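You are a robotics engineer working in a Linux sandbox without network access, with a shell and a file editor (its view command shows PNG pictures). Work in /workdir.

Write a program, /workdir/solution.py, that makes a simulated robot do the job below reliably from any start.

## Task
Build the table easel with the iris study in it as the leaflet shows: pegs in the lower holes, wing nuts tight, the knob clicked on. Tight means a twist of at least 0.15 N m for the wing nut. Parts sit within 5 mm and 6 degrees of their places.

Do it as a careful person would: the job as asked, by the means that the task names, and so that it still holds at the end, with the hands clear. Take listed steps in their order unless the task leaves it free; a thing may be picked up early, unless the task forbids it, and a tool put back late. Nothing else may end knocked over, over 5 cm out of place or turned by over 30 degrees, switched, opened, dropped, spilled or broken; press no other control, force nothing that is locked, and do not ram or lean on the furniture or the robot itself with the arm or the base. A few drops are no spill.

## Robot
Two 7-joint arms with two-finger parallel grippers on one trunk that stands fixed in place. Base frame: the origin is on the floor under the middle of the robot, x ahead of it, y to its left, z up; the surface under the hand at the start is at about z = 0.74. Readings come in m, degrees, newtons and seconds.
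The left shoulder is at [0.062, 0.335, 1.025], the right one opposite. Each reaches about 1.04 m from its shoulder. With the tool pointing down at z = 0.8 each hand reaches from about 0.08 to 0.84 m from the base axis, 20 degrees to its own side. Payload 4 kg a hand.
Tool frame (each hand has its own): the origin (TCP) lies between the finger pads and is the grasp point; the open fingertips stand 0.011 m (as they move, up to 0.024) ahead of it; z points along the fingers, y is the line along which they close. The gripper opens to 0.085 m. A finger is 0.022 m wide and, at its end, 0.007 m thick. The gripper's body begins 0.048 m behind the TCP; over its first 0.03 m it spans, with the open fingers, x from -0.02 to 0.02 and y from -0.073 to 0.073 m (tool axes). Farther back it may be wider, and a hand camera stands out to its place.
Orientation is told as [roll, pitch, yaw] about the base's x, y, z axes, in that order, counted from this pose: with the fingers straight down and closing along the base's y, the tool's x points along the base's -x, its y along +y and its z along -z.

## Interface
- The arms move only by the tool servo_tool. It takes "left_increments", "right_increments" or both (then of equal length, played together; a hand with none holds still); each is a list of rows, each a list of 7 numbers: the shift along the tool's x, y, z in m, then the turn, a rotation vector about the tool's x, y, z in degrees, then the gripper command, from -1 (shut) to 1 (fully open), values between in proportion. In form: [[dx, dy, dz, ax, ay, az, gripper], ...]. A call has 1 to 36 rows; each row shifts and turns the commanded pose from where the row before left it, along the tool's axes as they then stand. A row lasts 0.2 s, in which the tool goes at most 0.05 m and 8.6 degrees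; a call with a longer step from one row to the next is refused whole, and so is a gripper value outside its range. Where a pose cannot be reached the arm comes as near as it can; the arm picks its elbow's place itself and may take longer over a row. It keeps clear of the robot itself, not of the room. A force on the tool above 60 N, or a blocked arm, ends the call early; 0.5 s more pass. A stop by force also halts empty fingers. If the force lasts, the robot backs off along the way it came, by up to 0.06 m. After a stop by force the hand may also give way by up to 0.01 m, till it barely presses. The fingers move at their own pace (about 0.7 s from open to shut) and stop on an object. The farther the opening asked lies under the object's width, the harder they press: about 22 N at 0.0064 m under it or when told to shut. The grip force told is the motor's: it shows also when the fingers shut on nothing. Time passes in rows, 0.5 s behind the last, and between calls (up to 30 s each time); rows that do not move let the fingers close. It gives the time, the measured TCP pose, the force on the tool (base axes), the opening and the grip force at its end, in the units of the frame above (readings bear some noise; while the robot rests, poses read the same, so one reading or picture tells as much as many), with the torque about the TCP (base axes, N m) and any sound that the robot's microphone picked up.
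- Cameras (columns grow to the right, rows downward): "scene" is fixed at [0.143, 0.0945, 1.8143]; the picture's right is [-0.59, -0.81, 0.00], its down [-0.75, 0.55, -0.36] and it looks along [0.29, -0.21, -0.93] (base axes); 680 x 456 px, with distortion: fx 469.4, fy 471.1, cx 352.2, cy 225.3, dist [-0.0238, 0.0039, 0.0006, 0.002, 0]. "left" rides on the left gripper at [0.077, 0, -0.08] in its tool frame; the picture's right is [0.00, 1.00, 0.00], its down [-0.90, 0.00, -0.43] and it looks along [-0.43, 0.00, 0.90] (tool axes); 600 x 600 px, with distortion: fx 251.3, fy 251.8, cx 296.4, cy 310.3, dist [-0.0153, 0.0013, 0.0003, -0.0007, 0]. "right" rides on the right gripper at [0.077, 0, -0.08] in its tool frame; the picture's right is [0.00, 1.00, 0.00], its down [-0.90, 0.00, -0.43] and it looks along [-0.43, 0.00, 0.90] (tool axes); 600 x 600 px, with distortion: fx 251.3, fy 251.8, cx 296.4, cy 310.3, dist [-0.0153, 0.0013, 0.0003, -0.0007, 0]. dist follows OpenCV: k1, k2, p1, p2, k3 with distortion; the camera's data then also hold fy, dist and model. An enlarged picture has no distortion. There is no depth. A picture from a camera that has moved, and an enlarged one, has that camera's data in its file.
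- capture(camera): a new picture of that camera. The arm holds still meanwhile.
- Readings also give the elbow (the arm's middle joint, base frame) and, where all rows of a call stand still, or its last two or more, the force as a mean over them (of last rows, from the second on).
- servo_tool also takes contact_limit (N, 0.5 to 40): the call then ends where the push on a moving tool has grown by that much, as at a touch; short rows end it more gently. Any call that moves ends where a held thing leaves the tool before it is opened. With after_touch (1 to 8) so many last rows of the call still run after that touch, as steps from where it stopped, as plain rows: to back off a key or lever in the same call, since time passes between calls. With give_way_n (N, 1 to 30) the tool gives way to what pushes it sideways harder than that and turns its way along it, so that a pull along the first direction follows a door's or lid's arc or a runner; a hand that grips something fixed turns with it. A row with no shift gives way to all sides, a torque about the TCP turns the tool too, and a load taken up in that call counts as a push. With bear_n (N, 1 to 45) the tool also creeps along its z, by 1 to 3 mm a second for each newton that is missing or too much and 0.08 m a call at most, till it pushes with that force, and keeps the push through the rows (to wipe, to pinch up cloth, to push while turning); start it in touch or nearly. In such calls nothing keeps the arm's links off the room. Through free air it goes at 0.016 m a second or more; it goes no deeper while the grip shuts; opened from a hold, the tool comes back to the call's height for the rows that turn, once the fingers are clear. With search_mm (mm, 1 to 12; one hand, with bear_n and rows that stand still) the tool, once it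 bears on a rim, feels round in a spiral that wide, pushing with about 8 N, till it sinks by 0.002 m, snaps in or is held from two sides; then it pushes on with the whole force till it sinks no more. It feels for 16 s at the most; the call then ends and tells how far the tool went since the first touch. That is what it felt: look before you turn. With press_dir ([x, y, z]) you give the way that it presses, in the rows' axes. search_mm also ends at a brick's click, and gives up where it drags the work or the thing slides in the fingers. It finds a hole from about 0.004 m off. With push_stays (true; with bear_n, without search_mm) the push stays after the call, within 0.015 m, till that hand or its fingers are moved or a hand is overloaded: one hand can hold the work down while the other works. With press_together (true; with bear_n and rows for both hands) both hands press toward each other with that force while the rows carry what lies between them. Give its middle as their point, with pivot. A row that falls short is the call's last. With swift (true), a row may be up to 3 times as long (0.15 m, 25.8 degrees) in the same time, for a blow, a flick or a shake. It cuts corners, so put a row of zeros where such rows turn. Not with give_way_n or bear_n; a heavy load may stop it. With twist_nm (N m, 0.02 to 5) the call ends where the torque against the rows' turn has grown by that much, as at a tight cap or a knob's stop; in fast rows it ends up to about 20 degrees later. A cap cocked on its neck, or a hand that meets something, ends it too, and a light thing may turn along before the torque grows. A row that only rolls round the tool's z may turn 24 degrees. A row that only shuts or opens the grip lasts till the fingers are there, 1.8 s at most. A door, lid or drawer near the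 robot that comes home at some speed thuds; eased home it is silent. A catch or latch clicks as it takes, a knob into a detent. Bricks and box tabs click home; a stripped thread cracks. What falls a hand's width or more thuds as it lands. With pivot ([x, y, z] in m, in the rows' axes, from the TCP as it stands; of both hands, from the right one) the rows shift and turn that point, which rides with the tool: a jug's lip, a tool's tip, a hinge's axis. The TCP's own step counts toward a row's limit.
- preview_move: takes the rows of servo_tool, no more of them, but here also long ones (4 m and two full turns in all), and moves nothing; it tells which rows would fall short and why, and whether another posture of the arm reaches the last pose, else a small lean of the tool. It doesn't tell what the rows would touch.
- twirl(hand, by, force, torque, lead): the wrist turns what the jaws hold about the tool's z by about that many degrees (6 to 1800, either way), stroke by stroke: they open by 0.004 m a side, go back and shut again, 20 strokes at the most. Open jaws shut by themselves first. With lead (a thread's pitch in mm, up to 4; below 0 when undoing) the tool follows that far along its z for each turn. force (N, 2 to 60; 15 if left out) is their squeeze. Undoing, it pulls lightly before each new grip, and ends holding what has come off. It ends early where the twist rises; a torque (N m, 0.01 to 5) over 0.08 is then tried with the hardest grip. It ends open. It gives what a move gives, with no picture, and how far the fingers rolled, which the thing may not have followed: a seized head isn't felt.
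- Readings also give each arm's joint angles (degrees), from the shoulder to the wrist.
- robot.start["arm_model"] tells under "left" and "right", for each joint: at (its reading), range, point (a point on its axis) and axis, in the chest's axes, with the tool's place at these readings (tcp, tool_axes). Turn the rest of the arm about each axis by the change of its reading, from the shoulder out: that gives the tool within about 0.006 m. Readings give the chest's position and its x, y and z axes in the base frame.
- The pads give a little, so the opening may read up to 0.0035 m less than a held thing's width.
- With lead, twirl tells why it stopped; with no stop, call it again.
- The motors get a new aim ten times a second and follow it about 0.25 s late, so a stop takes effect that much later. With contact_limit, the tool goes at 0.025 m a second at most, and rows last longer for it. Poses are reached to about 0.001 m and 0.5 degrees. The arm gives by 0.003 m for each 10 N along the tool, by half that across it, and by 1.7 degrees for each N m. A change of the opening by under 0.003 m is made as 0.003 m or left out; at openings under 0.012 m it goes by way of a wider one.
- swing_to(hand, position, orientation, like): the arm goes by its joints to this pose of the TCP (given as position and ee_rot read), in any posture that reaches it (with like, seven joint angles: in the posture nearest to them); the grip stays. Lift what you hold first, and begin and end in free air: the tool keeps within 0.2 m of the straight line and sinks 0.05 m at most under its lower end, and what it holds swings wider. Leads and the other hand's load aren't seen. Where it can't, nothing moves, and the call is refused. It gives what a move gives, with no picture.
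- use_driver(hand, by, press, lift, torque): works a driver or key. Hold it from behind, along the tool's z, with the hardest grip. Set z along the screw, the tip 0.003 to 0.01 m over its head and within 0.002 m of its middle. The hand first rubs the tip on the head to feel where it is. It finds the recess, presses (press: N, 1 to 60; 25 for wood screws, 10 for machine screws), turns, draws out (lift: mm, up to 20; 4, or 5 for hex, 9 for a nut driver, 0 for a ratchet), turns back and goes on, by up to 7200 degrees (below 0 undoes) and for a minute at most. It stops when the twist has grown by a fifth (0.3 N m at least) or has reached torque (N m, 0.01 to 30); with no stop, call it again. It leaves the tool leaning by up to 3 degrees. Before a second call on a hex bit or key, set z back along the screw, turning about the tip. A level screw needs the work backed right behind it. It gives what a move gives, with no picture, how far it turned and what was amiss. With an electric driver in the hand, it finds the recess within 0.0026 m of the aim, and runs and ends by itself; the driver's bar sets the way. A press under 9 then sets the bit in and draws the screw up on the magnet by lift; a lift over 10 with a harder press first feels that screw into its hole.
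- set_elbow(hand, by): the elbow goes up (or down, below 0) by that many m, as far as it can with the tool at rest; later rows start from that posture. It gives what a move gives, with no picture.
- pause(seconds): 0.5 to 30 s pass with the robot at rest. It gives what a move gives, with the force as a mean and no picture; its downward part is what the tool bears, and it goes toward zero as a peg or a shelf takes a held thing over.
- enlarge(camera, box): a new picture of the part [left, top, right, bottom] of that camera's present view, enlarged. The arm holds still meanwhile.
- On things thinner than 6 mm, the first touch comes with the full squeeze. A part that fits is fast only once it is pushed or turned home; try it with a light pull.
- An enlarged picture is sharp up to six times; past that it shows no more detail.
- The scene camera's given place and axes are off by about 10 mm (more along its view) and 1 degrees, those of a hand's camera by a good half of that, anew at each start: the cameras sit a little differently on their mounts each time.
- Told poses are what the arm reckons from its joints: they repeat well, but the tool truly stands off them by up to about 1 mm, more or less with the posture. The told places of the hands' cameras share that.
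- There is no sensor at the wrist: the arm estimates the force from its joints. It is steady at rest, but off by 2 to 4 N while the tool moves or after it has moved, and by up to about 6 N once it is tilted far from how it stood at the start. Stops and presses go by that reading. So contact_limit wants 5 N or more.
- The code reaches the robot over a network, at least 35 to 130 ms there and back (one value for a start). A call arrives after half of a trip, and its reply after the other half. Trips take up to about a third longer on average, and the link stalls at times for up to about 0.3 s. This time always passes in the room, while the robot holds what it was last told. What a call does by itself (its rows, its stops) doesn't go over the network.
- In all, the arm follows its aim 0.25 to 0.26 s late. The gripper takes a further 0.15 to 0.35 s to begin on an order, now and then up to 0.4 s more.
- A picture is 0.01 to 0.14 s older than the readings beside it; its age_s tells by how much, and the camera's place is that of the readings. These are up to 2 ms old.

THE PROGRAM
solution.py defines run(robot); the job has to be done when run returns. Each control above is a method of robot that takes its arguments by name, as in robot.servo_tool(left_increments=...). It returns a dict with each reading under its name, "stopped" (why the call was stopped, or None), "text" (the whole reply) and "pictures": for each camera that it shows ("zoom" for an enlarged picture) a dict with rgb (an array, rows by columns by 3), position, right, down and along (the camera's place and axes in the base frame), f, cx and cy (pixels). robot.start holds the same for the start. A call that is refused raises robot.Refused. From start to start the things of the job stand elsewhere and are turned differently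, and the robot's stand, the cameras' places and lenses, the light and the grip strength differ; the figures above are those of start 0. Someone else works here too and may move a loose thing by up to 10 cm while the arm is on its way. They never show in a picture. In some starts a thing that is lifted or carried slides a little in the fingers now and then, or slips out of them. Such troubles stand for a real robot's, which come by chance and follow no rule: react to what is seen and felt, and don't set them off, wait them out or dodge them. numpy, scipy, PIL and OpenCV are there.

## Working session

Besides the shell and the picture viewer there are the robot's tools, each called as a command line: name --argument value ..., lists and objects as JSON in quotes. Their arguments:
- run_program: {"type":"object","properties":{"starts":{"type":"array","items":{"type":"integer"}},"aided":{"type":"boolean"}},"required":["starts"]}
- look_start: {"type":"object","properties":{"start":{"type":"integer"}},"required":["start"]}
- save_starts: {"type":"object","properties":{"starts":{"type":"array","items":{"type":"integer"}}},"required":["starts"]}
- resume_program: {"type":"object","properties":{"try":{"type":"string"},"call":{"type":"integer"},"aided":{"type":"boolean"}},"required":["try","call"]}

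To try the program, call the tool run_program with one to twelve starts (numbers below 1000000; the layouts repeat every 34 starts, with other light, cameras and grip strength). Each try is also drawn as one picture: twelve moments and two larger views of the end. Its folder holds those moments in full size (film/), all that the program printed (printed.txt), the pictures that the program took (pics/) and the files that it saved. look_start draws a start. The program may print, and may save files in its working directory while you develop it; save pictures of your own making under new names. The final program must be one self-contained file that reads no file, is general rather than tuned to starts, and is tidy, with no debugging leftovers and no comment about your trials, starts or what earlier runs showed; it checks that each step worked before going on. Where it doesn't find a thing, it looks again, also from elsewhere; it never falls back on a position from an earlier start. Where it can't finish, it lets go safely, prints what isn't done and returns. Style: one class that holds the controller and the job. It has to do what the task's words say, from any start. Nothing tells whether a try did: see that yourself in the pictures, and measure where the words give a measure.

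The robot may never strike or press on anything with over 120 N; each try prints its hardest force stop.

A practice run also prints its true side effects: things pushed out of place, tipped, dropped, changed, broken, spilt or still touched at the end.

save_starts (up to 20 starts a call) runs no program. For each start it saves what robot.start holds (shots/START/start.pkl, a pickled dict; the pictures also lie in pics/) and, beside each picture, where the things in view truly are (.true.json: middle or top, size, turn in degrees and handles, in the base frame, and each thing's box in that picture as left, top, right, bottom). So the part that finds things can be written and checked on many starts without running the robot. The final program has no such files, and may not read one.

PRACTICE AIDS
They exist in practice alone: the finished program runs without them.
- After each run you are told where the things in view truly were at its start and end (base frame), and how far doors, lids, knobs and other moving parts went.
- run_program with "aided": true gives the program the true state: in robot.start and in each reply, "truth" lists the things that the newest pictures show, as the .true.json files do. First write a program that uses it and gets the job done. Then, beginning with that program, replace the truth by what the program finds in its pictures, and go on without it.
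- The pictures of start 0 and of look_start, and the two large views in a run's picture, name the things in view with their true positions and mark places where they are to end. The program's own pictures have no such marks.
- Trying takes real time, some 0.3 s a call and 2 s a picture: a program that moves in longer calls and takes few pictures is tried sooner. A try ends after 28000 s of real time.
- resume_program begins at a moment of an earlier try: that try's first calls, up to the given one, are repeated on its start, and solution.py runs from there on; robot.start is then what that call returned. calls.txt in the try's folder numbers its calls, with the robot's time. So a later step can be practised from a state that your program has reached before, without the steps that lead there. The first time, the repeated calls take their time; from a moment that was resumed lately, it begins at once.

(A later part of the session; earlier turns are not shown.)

```bash
cd /workdir; cat src/e_find.py src/m_class.py src/n_move.py
```

```text
# ---------------------------------------------------------------- finding things in a picture

TONES = {'light': 0.15, 'dark': -0.3, 'brass': 0.0, 'paper': 0.8}
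BOARD = shape([block(420, (0, 3), (0, 297))])
BOARD_LEAN = turn('x', -30)


def silhouette(view, things):
    """The pixels that the things, each (boxes, pose, slack), cover."""
    mask = np.zeros(view.size[::-1], np.uint8)
    for boxes, pose, slack in things:
        for box in boxes:
            seen = apply(inverse(view.pose) @ pose, corners(np.linspace(box[:, 0] + slack, box[:, 1] - slack, 4, axis=1)))
            uv = np.clip(pixels(view, seen[seen[:, 2] > 0.01]), -1e4, 1e4)
            if len(uv) > 2:
                cv2.fillConvexPoly(mask, cv2.convexHull(uv.round().astype(np.int32)), 1)
    return mask > 0


def tone_map(view, tone, covered=()):
    """How much each pixel looks like this stuff rather than the grey table: its warmth and a share of its brightness."""
    image = cv2.GaussianBlur(view.image.astype(np.float32), (0, 0), 0.7) + 8
    tones = np.log(image[..., 0] / image[..., 2]) + TONES[tone] * np.log(image.mean(2))
    return np.where(silhouette(view, [*view.blockers, *covered]), np.nan, tones)


def foreground(view, tone, covered, height):
    """From 0 where a pixel shows the bare table to 1 where it shows such stuff; NaN where it is covered."""
    tones = tone_map(view, tone, covered)
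    width = int(0.1 * view.f / np.linalg.norm(on_plane(view, view.centre, height) - view.pose[:3, 3])) + 9
    smooth = cv2.medianBlur(np.nan_to_num(tones, nan=9), 5)
    bare = np.minimum(ndimage.grey_opening(smooth, width), np.percentile(smooth, 15) + 0.3)
    return np.clip((tones - bare - 0.12) / 0.28, 0, 1)


def look_up(view, image, seen):
    """The image's values at points that are given in the camera's frame; NaN outside of it."""
    uv = pixels(view, seen).astype(np.float32).reshape(-1, 2)
    rows = np.resize(uv, (len(uv) // 1000 + 1, 1000, 2))
    values = cv2.remap(np.asarray(image, np.float32), rows, None, cv2.INTER_NEAREST, borderValue=np.nan)
    return values.ravel()[:len(uv)].reshape(seen.shape[:-1])


def probes(points, sides):
    """Sets of two points on a thing and two beside it, in an order that goes round its sides; each side weighs alike."""
    sides = np.array(sides)
    counts = np.bincount(sides)[sides]
    rank = np.array([(sides[:i] == side).sum() for i, side in enumerate(sides)])
    order = np.argsort(rank, kind='stable')
    return Record(points=np.array(points)[order], weights=1 / counts[order] / len(set(sides)))


def outline_of(sort, pose):
    """The probes round a part that lies in this pose."""
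    upward = np.abs(pose[2, :3]).argmax()
    across = np.delete(np.arange(3), upward)
    boxes = sort.form.hull[:, [*across, upward]]
    boxes = boxes[np.ptp(boxes[:, :2], axis=2).min(1) > 0.0061]
    points, sides = [], []
    for (side, (axis, end)), box in itertools.product(enumerate(itertools.product((0, 1), (0, 1))), boxes):
        count = int(np.ptp(box[1 - axis]) / 0.022) + 2
        for share in 0.5 + ((0.25 + 0.618 * np.arange(count)) % 1 - 0.5) * (1 - 1 / count):
            rim, out = np.zeros(2), np.eye(2)[axis] * (2 * end - 1)
            rim[axis], rim[1 - axis] = box[axis, end], box[1 - axis, 0] + share * np.ptp(box[1 - axis])
            inner, outer = rim - (0.002 if sort.small else 0.003) * out, rim + 0.0035 * out
            under, beside = (boxes[((p > boxes[:, :2, 0] - 0.001) & (p < boxes[:, :2, 1] + 0.001)).all(1)]
                             for p in (inner, outer))
            if not len(beside):
                low, top = under[:, 2, 0].min(), under[:, 2, 1].max()
                points.append([(*inner, top - 0.003), (*inner, low + 0.003), (*outer, top), (*outer, low)])
                sides.append(side)
    return probes(apply(pose, np.array(points)[..., np.argsort([*across, upward])]), sides)


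def flipped(sort, pose):
    """The pose of a lying part, turned end for end within its outline."""
    points = apply(inverse(pose), outline_of(sort, pose).points).reshape(-1, 3)
    return about(apply(pose, (points.min(0) + points.max(0)) / 2), turn('z', 180)) @ pose


def painted(view, pose):
    """Above 0 if the view shows the irises on the front of the study or none on its back; below 0 the other way round."""
    verdict, image = 0.0, view.image.astype(np.float32) + 8
    violet = np.where(silhouette(view, view.blockers), np.nan, np.log(image[..., 2] / image[..., 1]))
    x, z = np.meshgrid(np.linspace(-0.04, 0.04, 30), np.linspace(0.03, 0.135, 40))
    for side in (-1, 1):
        face = apply(inverse(view.pose) @ pose, np.stack([x, np.full(x.shape, side * 0.006), z], -1))
        facing = -side * unit(face.mean((0, 1))) @ (inverse(view.pose) @ pose)[:3, 1]
        values = look_up(view, violet, face)
        if facing > 0.15 and np.isfinite(values).mean() > 0.7:
            verdict -= side * facing * np.clip((values > np.nanmedian(values) + 0.3).mean() / 0.04 - 1, -0.5, 1)
    return verdict


def board_outline():
    """The probes round the leaflet."""
    points, sides = [], []
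    for side, out in enumerate(np.array([(0, 0, -1), (-1, 0, 0), (1, 0, 0), (0, 0, 1)])):
        for share in (np.arange(9) * 0.618 + 0.5) % 1 * 1.8 - 0.9:
            rim = BOARD.middle + (out + share * out[::-1]) * np.ptp(BOARD.bounds, axis=1) / 2
            points.append(apply(BOARD_LEAN, rim + np.array([[-0.012], [-0.012], [0.014], [0.014]]) * out))
            sides.append(side)
    return probes(points, sides)


def contrasts(values):
    """How well each probe stands out, up to 1; NaN where it is out of sight."""
    inner = np.fmin(values[..., 0], values[..., 1])
    return np.clip(inner - np.fmin(values[..., 2], values[..., 3]), -0.5, 1)


def stands_out(view, stuff, outline):
    """How well a thing's outline shows in a map of its stuff, and the share of it that is in sight."""
    found = contrasts(look_up(view, stuff, apply(inverse(view.pose), outline.points)))
    sight = outline.weights @ np.isfinite(found)
    return float(outline.weights @ np.nan_to_num(found) / max(sight, 1e-6)), float(sight)


def best_places(view, stuff, outline, spots, yaws, count):
    """The poses, at the spots and headings, in which a thing's outline shows best in a map of its stuff, with scores."""
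    to_camera = inverse(view.pose)
    turns = np.array([turn('z', yaw) for yaw in yaws])
    offsets = np.einsum('ij,njk,pqk->pnqi', to_camera[:3, :3], turns[:, :3, :3], outline.points).astype(np.float32)
    origins = apply(to_camera, spots).astype(np.float32)
    filled = sum(np.nan_to_num(look_up(view, stuff, origins[:, None] + offset[:, 0]), nan=0.6) for offset in offsets[:6])
    spot, yaw = np.divmod(np.argsort(-filled, None)[:max(filled.size // 6, 5000)], len(yaws))
    scores = np.zeros(len(spot))
    for k, (offset, weight) in enumerate(zip(offsets, outline.weights)):
        scores += weight * np.nan_to_num(contrasts(look_up(view, stuff, origins[spot, None] + offset[yaw])))
        if k % 4 == 3 or k == len(offsets) - 1:
            best = np.argsort(-scores)[:max(len(scores) // 5, 3000)]
            spot, yaw, scores = spot[best], yaw[best], scores[best]
    places = []
    while len(scores) and len(places) < count:
        turned = (yaws[yaw] - yaws[yaw[0]] + 180) % 360 - 180
        near = (np.linalg.norm(spots[spot] - spots[spot[0]], axis=1) < 0.015) & (np.abs(turned) < 40)
        good = near & (scores > scores[0] - 0.03)
        places.append((shift(*spots[spot[good]].mean(0)) @ turn('z', yaws[yaw[0]] + turned[good].mean()), float(scores[0])))
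        spot, yaw, scores = spot[~near], yaw[~near], scores[~near]
    return places


def plane_grid(middle, radius, pace):
    """A square of points round a point, at its height."""
    steps = np.arange(-int(radius / pace), int(radius / pace) + 1) * pace
    return middle + np.stack([*np.meshgrid(steps, steps, indexing='ij'), np.zeros((len(steps),) * 2)], -1)


def table_corner(view, middle, yaws, pace=0.005):
    """The pose of the table's front left corner, x toward the back, and how long its two edges were seen.

    They are the lines, at one of the headings, along which the grey top meets the warm floor.
    """
    points = plane_grid(middle, 0.9, pace)
    warmth = look_up(view, tone_map(view, 'brass'), apply(inverse(view.pose), points))
    grey = np.nanpercentile(warmth[np.linalg.norm(points - middle, axis=2) < 0.3], 30)
    bare = np.where(np.isnan(warmth), np.nan, ndimage.grey_opening(np.nan_to_num(warmth - grey, nan=-9), 9))
    half, best = len(points) // 2, (0.0, np.eye(4), (0.0, 0.0))

    def votes(inside, outside):
        return np.nan_to_num(np.clip((outside - inside) / 0.4 - 0.5, 0, 1) * (np.abs(inside) < 0.4))

    for yaw in yaws:
        turned = cv2.warpAffine(bare, cv2.getRotationMatrix2D((half, half), -yaw, 1), bare.shape,
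                                flags=cv2.INTER_NEAREST, borderValue=np.nan)
        fronts = ndimage.uniform_filter1d(votes(turned[4:half], turned[:half - 4]).sum(1), 3)
        front = fronts.argmax() + 2
        lefts = ndimage.uniform_filter1d(votes(turned[front:, half:-4], turned[front:, half + 4:]).sum(0), 3)
        corner = shift(*middle) @ turn('z', yaw) @ shift((front - half) * pace, (lefts.argmax() + 2) * pace)
        best = max(best, (fronts.max() + lefts.max(), corner, (fronts.max() * pace, lefts.max() * pace)),
                   key=lambda entry: entry[0])
    return best[1:]


# ---------------------------------------------------------------- the job

class Trouble(Exception):
    """A step went amiss and has to be thought out anew."""


WIDE_OPEN = 0.085
LIFT = 0.07
FLOOR_ROOM = 0.0007
HANDY = np.array([0.47, 0.0])
CAMERA = frame(Rotation.from_matrix([[0, -0.902, -0.431], [1, 0, 0], [0, -0.431, 0.902]]).as_matrix(), (0.077, 0, -0.08))
EASEL_ROOM = np.array([block(214, 54, (0, 28)), block(180, (-88, 78), (0, 52))])
RACK = block(72, 52, (-6, 13))
RACK_FLOOR = 0.006
CHEST = block((-150, 155), 920, (780, 905))


class EaselBuilder:
    """Drives the robot and builds the easel."""

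    def __init__(self, robot):
        self.robot, self.reply = robot, robot.start
        chest = np.array(robot.start['chest position'])
        self.hands = [Record(name=name, arm=make_arm(robot.start['arm_model'][name], chest), opening=WIDE_OPEN,
                             load=None, hold=None, mount=np.eye(4), doubt=1.0, pictures=0) for name in ('left', 'right')]
        for hand in self.hands:
            hand.aim = self.tool(hand)
            hand.lens = make_view(robot.start['pictures'][hand.name], hand.name)
            hand.camera = inverse(hand.aim) @ hand.lens.told
        self.scene = make_view(robot.start['pictures']['scene'], 'scene')
        self.scene_mount = np.eye(4)
        self.height = 0.74
        self.fixtures = {'chest': placed(CHEST[None], np.eye(4))[0]}
        self.table = None
        self.site = None
        self.middle = on_plane(self.scene, self.scene.centre, self.height)
        self.parts = [Record(name=step.name, sort=KINDS[step.name], pose=None, step=None) for step in LEAFLET]
        self.built = {}
        self.random = np.random.default_rng(1)

    # ------------------------------------------------------------ moving the arms

    def call(self, control, **arguments):
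        reply = getattr(self.robot, control)(**arguments)
        if 'left_position' in reply:
            self.reply = reply
        return reply

    def reading(self, hand, name):
        return np.array(self.reply[f'{hand.name}_{name}'], float)

    def tool(self, hand):
        return pose_from_reading(self.reading(hand, 'position'), self.reading(hand, 'ee_rot'))

    def joints(self, hand):
        return self.reading(hand, 'joint angles')

    def other(self, hand):
        return self.hands[hand is self.hands[0]]

    def follow(self, hand, poses, **options):
        """Leads the tool through the poses, a row for each; tells why it stopped early, if it did."""
        rows, way = [], [hand.aim]
        for pose in poses:
            for station in straight(way[-1], pose, 0.049, 8.5):
                change = inverse(way[-1]) @ station
                step, spin = change[:3, 3].round(4), np.degrees(rotation_vector(change[:3, :3])).round(2)
                rows.append([*step.tolist(), *spin.tolist(), 2 * hand.opening / WIDE_OPEN - 1])
                way.append(way[-1] @ nudge([*step, *np.radians(spin)]))
        stopped = None
        for first in range(0, len(rows), 36):
            stopped = self.call('servo_tool', **{f'{hand.name}_increments': rows[first:first + 36]}, **options)['stopped']
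            if stopped:
                break
        tool, hand.aim = self.tool(hand), way[-1]
        if stopped:
            fine = [between(a, b, share) for a, b in zip(way, way[1:]) for share in np.linspace(0, 1, 21)]
            hand.aim = min(fine, key=lambda pose: np.abs(pose - tool).sum())
        distance, angle = apart(hand.aim, tool)
        length = sum(np.linalg.norm(row[:3]) + np.linalg.norm(row[3:6]) * MM for row in rows)
        hand.doubt += 0.01 + (length / 0.15) ** 2 + bool(stopped)
        if 'bear_n' in options or (distance > 0.003 or angle > 2) and np.linalg.norm(self.reading(hand, 'force')) < 5:
            hand.aim, hand.doubt = tool, 1.0
        elif not options and not stopped and length > 0.0025 and distance < 0.003:
            hand.doubt /= 1 + hand.doubt
            hand.aim = between(hand.aim, tool, hand.doubt)
        return stopped

    def go(self, hand, pose, pace=0.04, **options):
        return self.follow(hand, straight(hand.aim, pose, pace), **options)

    def set_jaws(self, hand, opening):
        hand.opening = float(np.clip(opening, 0, WIDE_OPEN))
        self.follow(hand, [hand.aim])

    def swing(self, hand, pose, joints):
        try:
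            self.call('swing_to', hand=hand.name, position=pose[:3, 3].tolist(), orientation=angles_of(pose),
                      like=joints.tolist())
        except self.robot.Refused as refusal:
            raise Trouble(f'the {hand.name} arm cannot swing there: {refusal}')
        hand.aim, hand.doubt = self.tool(hand), 3.0

    def arm_boxes(self, hand, joints=None):
        joints = self.joints(hand) if joints is None else joints
        return np.concatenate([placed(hand_boxes(hand.opening), forward(hand.arm, joints)[0])[0],
                               link_boxes(hand.arm, joints)[0]])

    def is_free(self, hand, stations, fixed, room=0.02):
        """Whether the arm and its load keep clear on the way from posture to posture."""
        path = np.concatenate([np.linspace(a, b, 2 * len(by_joints(hand.arm, a, b)) + 1)
                               for a, b in zip(stations, stations[1:])])
        tools = forward(hand.arm, path)[0]
        links = link_boxes(hand.arm, path)
        movers = placed(hand_boxes(hand.opening if hand.load is None else hand.width), tools)
        gap = clearance(links[:, 1:], fixed, 0.03)
        if hand.load is not None:
            load = placed(hand.load.sort.form.hull, tools @ hand.hold)
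            gap = np.minimum(gap, [clearance(a[None], b, 0.03)[0] for a, b in zip(load, links)])
            movers = np.concatenate([movers, load], 1)
        gap = np.min([gap, clearance(movers, fixed, 0.03), lowest(movers) - self.height], 0)
        gone = np.cumsum(np.append(0, np.abs(np.diff(movers[:, :, 3], axis=0)).max((1, 2))))
        ends = np.minimum(gap[[0, -1]], room / 2) - 0.002
        needed = np.minimum(room, np.minimum(ends[0] + 4 * room * gone, ends[1] + 4 * room * (gone[-1] - gone)))
        return bool((gap >= needed).all())

    def raised(self, hand, joints, by):
        """A posture near this one with the tool higher, and drawn in where the arm is too short."""
        start = forward(hand.arm, joints)[0]
        end = moved(start, by * UP)
        wrist = end[:3, 3] - end[:3, 2] * hand.arm.lengths[2] - hand.arm.shoulder
        spare = np.sqrt(max(0.71 ** 2 - wrist[2] ** 2, 0)) - np.hypot(*wrist[:2])
        path = track(hand.arm, joints, straight(start, moved(end, min(spare, 0) * unit(wrist * (1, 1, 0)))))
        return joints if path is None else path[-1]

    def detours(self, hand, start, end):
        """Postures to go by, the shortest ways first."""
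        yield []
        rises = (0, 0.06, 0.13, 0.21, 0.3)
        before, after = ([self.raised(hand, joints, by) if by else joints for by in rises] for joints in (start, end))
        for i, k in sorted(itertools.product(range(5), repeat=2), key=sum)[1:]:
            yield [before[i]] * (i > 0) + [after[k]] * (k > 0)
        for _ in range(120):
            a, b = before[self.random.integers(5)], after[self.random.integers(5)]
            middle = a + (b - a) * self.random.uniform(0, 1, 7) + self.random.normal(0, 20, 7)
            middle[1] -= self.random.uniform(0, 25)
            yield [a, np.clip(middle, hand.arm.range[:, 0] + 12, hand.arm.range[:, 1] - 12), b]

    def travel(self, hand, pose, joints):
        """Takes the tool through free air to a pose, in about this posture."""
        fixed = np.concatenate([self.obstacles(hand.load), self.arm_boxes(self.other(hand))])
        start = self.joints(hand)
        ways = (vias for room in (0.02, 0.008) for vias in self.detours(hand, start, joints)
                if self.is_free(hand, [start, *vias, joints], fixed, room))
        vias = next(ways, None)
        if vias is None:
            raise Trouble(f'the {hand.name} arm finds no free way')
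        queue, now = [], start
        for number, (a, b) in enumerate(zip([start, *vias], [*vias, joints])):
            tools = list(forward(hand.arm, by_joints(hand.arm, a, b))[0])
            tools[-1] = pose if number == len(vias) else tools[-1]
            path = track(hand.arm, now, tools)
            if path is not None and np.abs(path[-1] - b).max() < 35:
                queue, now = queue + tools + tools[-1:], path[-1]
            else:
                self.run_through(hand, queue)
                self.swing(hand, tools[-1], b)
                queue, now = [], self.joints(hand)
        self.run_through(hand, queue)
        if apart(self.tool(hand), pose)[0] > 0.004 or np.abs(self.joints(hand) - joints).max() > 50:
            self.swing(hand, pose, joints)

    def run_through(self, hand, poses):
        stopped = self.follow(hand, poses) if poses else None
        if stopped:
            raise Trouble(f'the {hand.name} arm was stopped: {stopped}')
```

```bash
cd /workdir; cat src/o_plan.py src/p_look.py src/q_calib.py
```

```text
    # ------------------------------------------------------------ choosing grasps

    def obstacles(self, without=None):
        return np.concatenate([*self.fixtures.values()] + [placed(part.sort.form.hull, part.pose)[0] for part in self.parts
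                                                           if part is not without and part.pose is not None])

    def options(self, hand, sort, poses, index, fixed, leads=()):
        """Which of the grasps the hand can have on a part at the pose beside each, and at what cost.

        Without leads, the part goes straight up from the table and so does the empty hand. With them,
        it passes these offsets, and the empty hand may also draw back along the fingers.
        """
        grasps, arm = grasps_of(sort), hand.arm
        tools = poses @ grasps.tool[index]
        on_table, leads = not len(leads), np.array(leads if len(leads) else [LIFT * UP])
        wrists = tools[:, :3, 3] - tools[:, :3, 2] * arm.lengths[2] - arm.shoulder
        far = np.maximum(np.linalg.norm(wrists, axis=1), np.linalg.norm(wrists + leads[-1], axis=1))
        which = np.nonzero((tools[:, 2, 2] < 0.3) & (far < 0.729))[0]
        boxes = placed(grasps.boxes[index[which]], tools[which])
        fine = (lowest(boxes[:, :4]) > self.height + FLOOR_ROOM) & (lowest(boxes[:, 4:]) > self.height + 0.004)
        which, boxes = which[fine], boxes[fine]

        def gaps(boxes, offsets, against, far):
            moving = boxes.copy()
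            moving[:, :, 3] += np.reshape(offsets, (-1, 1, 3))
            return clearance(moving, against, far)

        gap = np.full(len(which), 0.006)
        corners_of_way = np.vstack([np.zeros(3), leads])
        for a, b in zip(corners_of_way, leads):
            for offset in np.linspace(a, b, int(np.linalg.norm(b - a) / 0.022) + 2):
                gap = np.minimum(gap, gaps(boxes, offset, fixed, 0.006))
                which, boxes, gap = which[gap > 0.0008], boxes[gap > 0.0008], gap[gap > 0.0008]
        own = placed(grasps.boxes[index[which]], grasps.tool[index[which]])
        exits = np.full((len(which), 3), np.nan)
        for way in ([UP * np.ones((len(which), 1))] if on_table else [UP * np.ones((len(which), 1)), -tools[which, :3, 2]]):
            free = np.ones(len(which), bool)
            for length in np.array([0.2, 0.5, 1.0]) * LIFT:
                in_part = np.einsum('nji,nj->ni', poses[which, :3, :3], way * length)
                free &= gaps(own, in_part, placed(sort.form.hull, np.eye(4))[0], 0.001) > -0.0003
                if not on_table:
                    free &= gaps(boxes, way * length, fixed, 0.002) > 0.0008
            exits[free] = way[free] * LIFT
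        fine = np.isfinite(exits[:, 0])
        which, gap, exits = which[fine], gap[fine], exits[fine]
        joints = postures(arm, tools[which])
        cost, ends = strain(arm, joints), []
        for offset in [leads[-1]] + [exits] * (not on_table):
            there = tools[which]
            there[:, :3, 3] += offset
            ends.append(postures(arm, there))
            cost = np.where(np.abs(ends[-1] - joints).max(2) < 70, np.maximum(cost, strain(arm, ends[-1])), np.inf)
        best = np.argsort(cost, 1)[:, :8]
        cost = np.take_along_axis(cost, best, 1)
        cost += ((1 - gap / 0.006) ** 2 * 1.5 + 0.5 * (1 + tools[which, 2, 2]))[:, None]
        fine = np.isfinite(cost[:, 0])
        return Record(hand=hand, which=which[fine], index=index[which][fine], pose=poses[which][fine], exit=exits[fine],
                      cost=cost[fine], joints=np.take_along_axis(ends[0], best[..., None], 1)[fine])

    def all_options(self, hand, sort, poses, index, fixed, leads=()):
        """The options for each of the grasps at each of the poses."""
        poses = np.reshape(poses, (-1, 4, 4))
        return self.options(hand, sort, np.repeat(poses, len(index), 0), np.tile(index, len(poses)), fixed, leads)

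    def cheapest(self, sort, picks, places, fixed, extra=None):
        """The best move that takes a part by one of the picks and sets it down by one of the places."""
        hand, grasps = picks.hand, grasps_of(sort)
        row = np.full(len(grasps.cost), -1)
        row[picks.index] = np.arange(len(picks.index))
        k = np.nonzero(row[places.index] >= 0)[0]
        base = grasps.cost[places.index[k]] + (0 if extra is None else extra[k])
        order = np.argsort(base + places.cost[k, 0] + picks.cost[row[places.index[k]], 0])[:400]
        k, base = k[order], base[order]
        i = row[places.index[k]]
        a, b = np.nan_to_num(picks.joints[i][:, :, None]), np.nan_to_num(places.joints[k][:, None])
        cost = base[:, None, None] + picks.cost[i][:, :, None] + places.cost[k][:, None]
        cost = cost + np.abs(a - b).max(3) / 150 + 2 * (a[..., 5] * b[..., 5] < 0)
        cost += np.abs(a - self.joints(hand)).max(3) / 400
        for flat in np.argsort(cost, None)[:60]:
            n, p, q = np.unravel_index(flat, cost.shape)
            links = link_boxes(hand.arm, [a[n, p, 0], b[n, 0, q]])[:, 1:]
            if np.isfinite(cost[n, p, q]) and clearance(links, fixed).min() > 0.03 and lowest(links).min() > self.height + 0.03:
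                return Record(hand=hand, tool=grasps.tool[picks.index[i[n]]], width=grasps.width[picks.index[i[n]]],
                              pick=a[n, p, 0], place=b[n, 0, q], goal=places.pose[k[n]], exit=places.exit[k[n]],
                              cost=cost[n, p, q], step=None)
        return None

    @staticmethod
    def varied(sort, index, costs, *rests):
        """Some of the cheapest grasps, all unlike, that suit the part lying in each of these ways."""
        grasps = grasps_of(sort)
        index = index[np.argsort(grasps.cost[index] + costs)]
        for rest in rests:
            tools = rest @ grasps.tool[index]
            index = index[(lowest(placed(grasps.boxes[index], tools)) > FLOOR_ROOM) & (tools[:, 2, 2] < -0.1)]
        keys = np.round(np.hstack([grasps.tool[index, :3, 2] * 9, grasps.tool[index, :3, 1] * 9,
                                   grasps.tool[index, :3, 3] / 0.05]))
        return index[np.sort(np.unique(keys, axis=0, return_index=True)[1])][:24]

    def seatings(self, hand, part, step, fixed, index=None):
        """The options for setting a part in its seat in the easel."""
        sort, grasps = part.sort, grasps_of(part.sort)
        index = np.arange(len(grasps.cost)) if index is None else index
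        if step.name == 'nut':
            index = index[grasps.tool[index, 2, 0] > -0.5]
        if step.name == 'knob':
            index = index[grasps.tool[index, 2, 2] < -0.85][:400]
        for point in step.sights:
            tools = grasps.tool[index]
            seen = apply(inverse(CAMERA), np.einsum('nji,nj->ni', tools[:, :3, :3], point - tools[:, :3, 3]))
            index = index[(seen[:, 1] < 0.58 * seen[:, 2]) & (seen[:, 1] > -seen[:, 2])]
        turns = np.array([turn('z', a) for a in range(0, 360, 15)]) if step.name == 'nut' else sort.alike
        return self.all_options(hand, sort, self.site @ step.seat @ turns, index, fixed, step.leads @ self.site[:3, :3].T)

    def spots(self, part, rest, fixed):
        """For one free spot on the table after another, the poses that the part may be laid in there."""
        xy = np.stack(np.meshgrid(np.arange(0.24, 0.86, 0.02), np.arange(-0.6, 0.5, 0.02)), -1).reshape(-1, 2)
        points = np.column_stack([xy, np.full(len(xy), self.height + 0.004)])
        if self.site is not None:
            fixed = np.concatenate([fixed, placed(EASEL_ROOM, self.site)[0]])
        dots = placed(np.zeros((1, 3, 2)), np.array([shift(*p) for p in points]))
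        room = np.minimum(clearance(dots, fixed, 0.07), self.within(points) + 0.01)
        cost = np.linalg.norm(xy - HANDY, axis=1) / 0.1 - room / 0.025 + np.where(room > 0.025, 0, np.inf)
        while np.isfinite(cost.min()):
            spot = xy[cost.argmin()]
            cost[np.linalg.norm(xy - spot, axis=1) < 0.03] = np.inf
            poses = np.array([shift(*spot, self.height) @ turn('z', yaw) @ rest for yaw in range(0, 360, 20)])
            gap = clearance(placed(part.sort.form.hull, poses), fixed, 0.03)
            edge = np.array([self.within(apply(pose, corners(part.sort.form.bounds))).min() for pose in poses])
            fine = (gap > 0.016) & (edge > 0.015)
            if fine.any():
                yield poses[fine], (0.03 - gap[fine]) / 0.02

    def within(self, points):
        """How far points lie inside the table's edges."""
        local = apply(inverse(self.table.pose), points)
        return np.min([local[..., 0], self.table.depth - local[..., 0], -local[..., 1]], 0)

    def next_move(self, part, step):
        """The move that seats a part or, if there is none, lays it down so that there will be one."""
        sort, fixed = part.sort, self.obstacles(part)
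        every = np.arange(len(grasps_of(sort).cost))
        picks = [self.all_options(hand, sort, part.pose, every, fixed) for hand in self.hands]
        moves = [self.cheapest(sort, pick, self.seatings(pick.hand, part, step, fixed, pick.index), fixed)
                 for pick in picks]
        direct = min(filter(None, moves), key=lambda move: move.cost, default=None)
        if direct:
            direct.step = step
            if direct.cost < 6:
                return direct
        staged = self.staging(part, step, picks, fixed, fixed)
        return direct if direct and (not staged or staged.cost + 1 > direct.cost) else staged

    def staging(self, part, step, picks, fixed, later):
        """The best move to a spot on the table from which the part gets on to its seat, among the later obstacles."""
        sort, grasps = part.sort, grasps_of(part.sort)
        every = np.arange(len(grasps.cost))
        seatings = [self.seatings(hand, part, step, later, every) for hand in self.hands]
        rests = sorted(sort.rests, key=lambda rest: -round(3 * rest[2, :3] @ step.seat[2, :3]))
        for rank, rest in enumerate(rests):
            firsts = [(pick, self.varied(sort, pick.index, pick.cost[:, 0], rest)) for pick in picks]
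            seconds = []
            for seating in seatings:
                costs = np.full(len(every), np.inf)
                np.minimum.at(costs, seating.index, grasps.cost[seating.index] + seating.cost[:, 0])
                seconds.append((seating.hand, self.varied(sort, seating.index, seating.cost[:, 0], rest), costs))
            if rank and not any(len(index) for _, index, _ in seconds):
                seconds = [(hand, self.varied(sort, every, 0, rest, rests[0]), grasps.cost + 3) for hand in self.hands]
            firsts, seconds = ([entry for entry in entries if len(entry[1])] for entries in (firsts, seconds))
            best, found = None, 0
            for poses, crowding in itertools.islice(self.spots(part, rest, later), 30) if firsts and seconds else ():
                then = np.full(len(poses), np.inf)
                for hand, index, costs in seconds:
                    again = self.all_options(hand, sort, poses, index, later)
                    np.minimum.at(then, again.which // len(index), costs[again.index] + again.cost[:, 0])
                fine = np.isfinite(then)
                for pick, index in firsts if fine.any() else ():
                    places = self.all_options(pick.hand, sort, poses[fine], index, fixed)
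                    move = self.cheapest(sort, pick, places, fixed, (then + crowding)[fine][places.which // len(index)])
                    if move:
                        found += 1
                        best = move if best is None or move.cost < best.cost else best
                if best and best.cost < 4 + 0.5 * found:
                    break
            if best:
                return best
        return None

    # ------------------------------------------------------------ measuring in pictures

    def picture(self, hand, points=None, margin=12):
        """A new view from a hand's camera (from the scene camera for no hand), enlarged round the points."""
        lens = hand.lens if hand else self.scene
        mount = hand.mount if hand else self.scene_mount
        lens.pose = (self.tool(hand) @ hand.camera if hand else lens.told) @ mount
        size = lens.size
        if points is not None:
            uv = np.clip(project(lens, points), 0, size - 1)
            share = float(np.clip(((np.ptp(uv, axis=0) + 2 * margin) / size).max(), 1 / 5, 1))
        if points is None or share > 0.9:
            view = make_view(self.call('capture', camera=lens.camera)['pictures'][lens.camera], lens.camera)
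        else:
            low = np.clip((uv.min(0) + uv.max(0) - share * size) / 2, 0, size * (1 - share))
            box = np.concatenate([low, low + share * size]).astype(int).tolist()
            view = make_view(self.call('enlarge', camera=lens.camera, box=box)['pictures']['zoom'], lens.camera)
        view.hand, view.pose = hand, view.told @ mount
        if hand:
            hand.pictures += 1
            hand.camera = between(hand.camera, inverse(self.tool(hand)) @ view.told, 1 / hand.pictures)
            view.tool = view.told @ inverse(hand.camera)
        view.blockers = [(CHEST[None], np.eye(4), 0.0)]
        for each in self.hands:
            boxes = hand_boxes(float(self.reading(each, 'opening')))
            view.blockers += ([(boxes[:9], self.tool(each), 0.0)] if each is hand
                              else as_blockers(self.arm_boxes(each), -0.008))
        return view

    def adjust(self, views, groups, reach, shown=None, cover=None, without=None):
        """Fits groups of parts to the views; each group is (parts, pivot, spreads in mm and degrees).

        The result tells the new poses, and for each part how many samples were in sight and matched.
        reach is how far off, in metres, the parts may appear at first.
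        """
        parts = list({id(part): part for members, _, _ in groups for part in members}.values())
        spreads = np.array([spread for _, _, spread in groups], float) * ([MM] * 3 + [np.pi / 180] * 3)
        free, starts = spreads > 0, [view.pose for view in views]
        pivots = [(pivot, inverse(pivot)) for _, pivot, _ in groups]
        poses = {}

        def arrange(numbers):
            sixes = np.zeros(spreads.shape)
            sixes[free] = numbers
            poses.update({id(part): part.pose for part in parts})
            for (members, _, _), (pivot, back), six in zip(groups[::-1], pivots[::-1], sixes[::-1]):
                motion = pivot @ nudge(six) @ back
                poses.update({id(part): motion @ poses[id(part)] for part in members})
            return [(part, view, start, part.sort.form, poses[id(part)]) for view, start in zip(views, starts)
                    for part in shown or parts]

        def others(part, _):
            return [(each.sort.form.solids, poses.get(id(each), each.pose), -0.0004) for each in self.parts
                    if each is not part and each is not without and each.pose is not None
                    and np.linalg.norm(each.pose[:3, 3] - part.pose[:3, 3]) < 0.35]

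        near = np.median([np.linalg.norm(apply(p.pose, p.sort.form.middle) - starts[0][:3, 3]) for p in shown or parts])
        widest = float(np.clip(reach * views[0].f / near, 3, 30))
        reaches = [r for r in (widest, widest / 2, widest / 4) if r > 3] + [3, 2]
        result = fit(arrange, spreads[free] if cover is None else cover + np.diag(spreads[free] ** 2), reaches, others)
        sights = arrange(result.numbers)
        result.poses = {key: rigid(pose) for key, pose in poses.items()}
        result.seen = {id(part): (0, 0.0) for part in parts}
        for (part, *_), (count, share) in zip(sights, result.support):
            before = result.seen[id(part)]
            result.seen[id(part)] = (before[0] + count, (before[0] * before[1] + count * share) / max(before[0] + count, 1))
        self.sketch(views, sights, others, result)
        return result

    def sketch(self, views, sights, others, result):
        pass

    def viewpoint(self, hands, point, distance, unlike=(), slants=(0, 20, 40)):
        """A hand, and a free pose and posture for it, that shows a point well from that far; None if there is none.

        The tool is turned by 80 degrees at least from the poses in unlike.
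        """
        best = Record(cost=np.inf)
        for hand in hands:
            sight = hand.camera[:3, :3] @ unit((0, -0.3, 1))
            tools, costs = [], []
            for slant, yaw in itertools.product(slants, range(0, 360, 30)):
                for side in range(0, 360, 45) if slant else (0,):
                    tool = turn((np.cos(np.radians(side)), np.sin(np.radians(side)), 0), slant) @ turn('z', yaw)
                    tool = tool @ frame(FINGERS_DOWN)
                    tool[:3, 3] = point - tool[:3, :3] @ (hand.camera[:3, 3] + sight * distance)
                    if all(apart(tool, pose)[1] >= 80 for pose in unlike):
                        tools.append(tool)
                        costs.append(slant / 25)
            if not tools:
                continue
            tools = np.array(tools)
            joints = postures(hand.arm, tools)
            cost = strain(hand.arm, joints) + np.abs(np.nan_to_num(joints) - self.joints(hand)).max(2) / 120
            boxes = placed(hand_boxes(WIDE_OPEN), tools)
            free = (clearance(boxes, self.obstacles(hand.load)) > 0.03) & (lowest(boxes) > self.height + 0.03)
            cost += np.where(free, costs, np.inf)[:, None]
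            i, k = np.unravel_index(cost.argmin(), cost.shape)
            if cost[i, k] < best.cost:
                best = Record(cost=cost[i, k], hand=hand, pose=tools[i], joints=joints[i, k])
        return best if np.isfinite(best.cost) else None

    def displacement(self, view, parts):
        """How far from their places, all alike, the parts appear in a view."""
        offsets = plane_grid(np.zeros(3), 0.075, 0.0025).reshape(-1, 3)
        stuffs = {tone: foreground(view, tone, (), self.height) for tone in {part.sort.tone for part in parts}}
        scores = -np.linalg.norm(offsets, axis=1)
        for part in parts:
            outline = outline_of(part.sort, part.pose)
            seen = apply(inverse(view.pose), outline.points + offsets[:, None, None])
            scores += np.nan_to_num(contrasts(look_up(view, stuffs[part.sort.tone], seen))) @ outline.weights
        return offsets[scores > scores.max() - 0.03 * len(parts)].mean(0)

    def calibrate(self, views, rough):
        """Fits together how the cameras sit on their mounts and where the loose parts lie."""
        parts = [part for part in self.parts if part.pose is not None and not part.sort.small]
        cameras = [hand for hand in (None, *self.hands) if any(view.hand is hand for view in views)]
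        spreads = [s for hand in cameras for s in np.array([6, 6, 12, 10, 10, 10]) * (MM if hand else 2 * MM)]
        spreads += [s for view in views for s in ([0.0003] * 3 + [0.0006] * 3 if view.hand else [1e-6] * 6)]
        spreads += [0.02, 0.02, 0.03] + [0.003, 0.003, 0.05] * len(parts)
        middles = [apply(part.pose, part.sort.form.middle) for part in parts]
        mounts, poses = {}, {}

        def arrange(numbers):
            sixes, threes = np.split(numbers, [6 * (len(cameras) + len(views))])
            sixes, threes = sixes.reshape(-1, 6), threes.reshape(-1, 3)
            common = about(np.mean(middles, 0), nudge((*threes[0, :2], 0, 0, 0, threes[0, 2])))
            for part, middle, (x, y, yaw) in zip(parts, middles, threes[1:]):
                poses[id(part)] = common @ about(middle, nudge((x, y, 0, 0, 0, yaw))) @ part.pose
            for hand, six in zip(cameras, sixes):
                mounts[id(hand)] = (hand.mount if hand else self.scene_mount) @ nudge(six)
            eyes = [view.told @ nudge(six) @ mounts[id(view.hand)] for view, six in zip(views, sixes[len(cameras):])]
            return [(part, views[i], eyes[i], part.sort.form, poses[id(part)]) for i, part in pairs]

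        def others(part, _):
            return [(each.sort.form.solids, poses[id(each)], -0.0004) for each in parts
                    if each is not part and np.linalg.norm(each.pose[:3, 3] - part.pose[:3, 3]) < 0.25]

        pairs = [(i, part) for i, view in enumerate(views) for part in parts
                 if len(edge_samples(view, part.sort.form, part.pose).uv) > 12]
        start = np.zeros(len(spreads))
        for i, view in enumerate(views if rough else (), len(cameras)):
            start[6 * i:6 * i + 3] = -self.displacement(view, parts) @ view.told[:3, :3]
        result = fit(arrange, spreads, [10, 8, 6, 4, 3, 2][0 if rough else 3:], others, start)
        self.sketch(views, arrange(result.numbers), others, result)
        for part in parts:
            part.pose = poses[id(part)]
        for hand in filter(None, cameras):
            hand.mount = mounts[id(hand)]
        self.scene_mount = mounts.get(id(None), self.scene_mount)
        for view in views:
            view.pose = view.told @ mounts[id(view.hand)]
        return result
```

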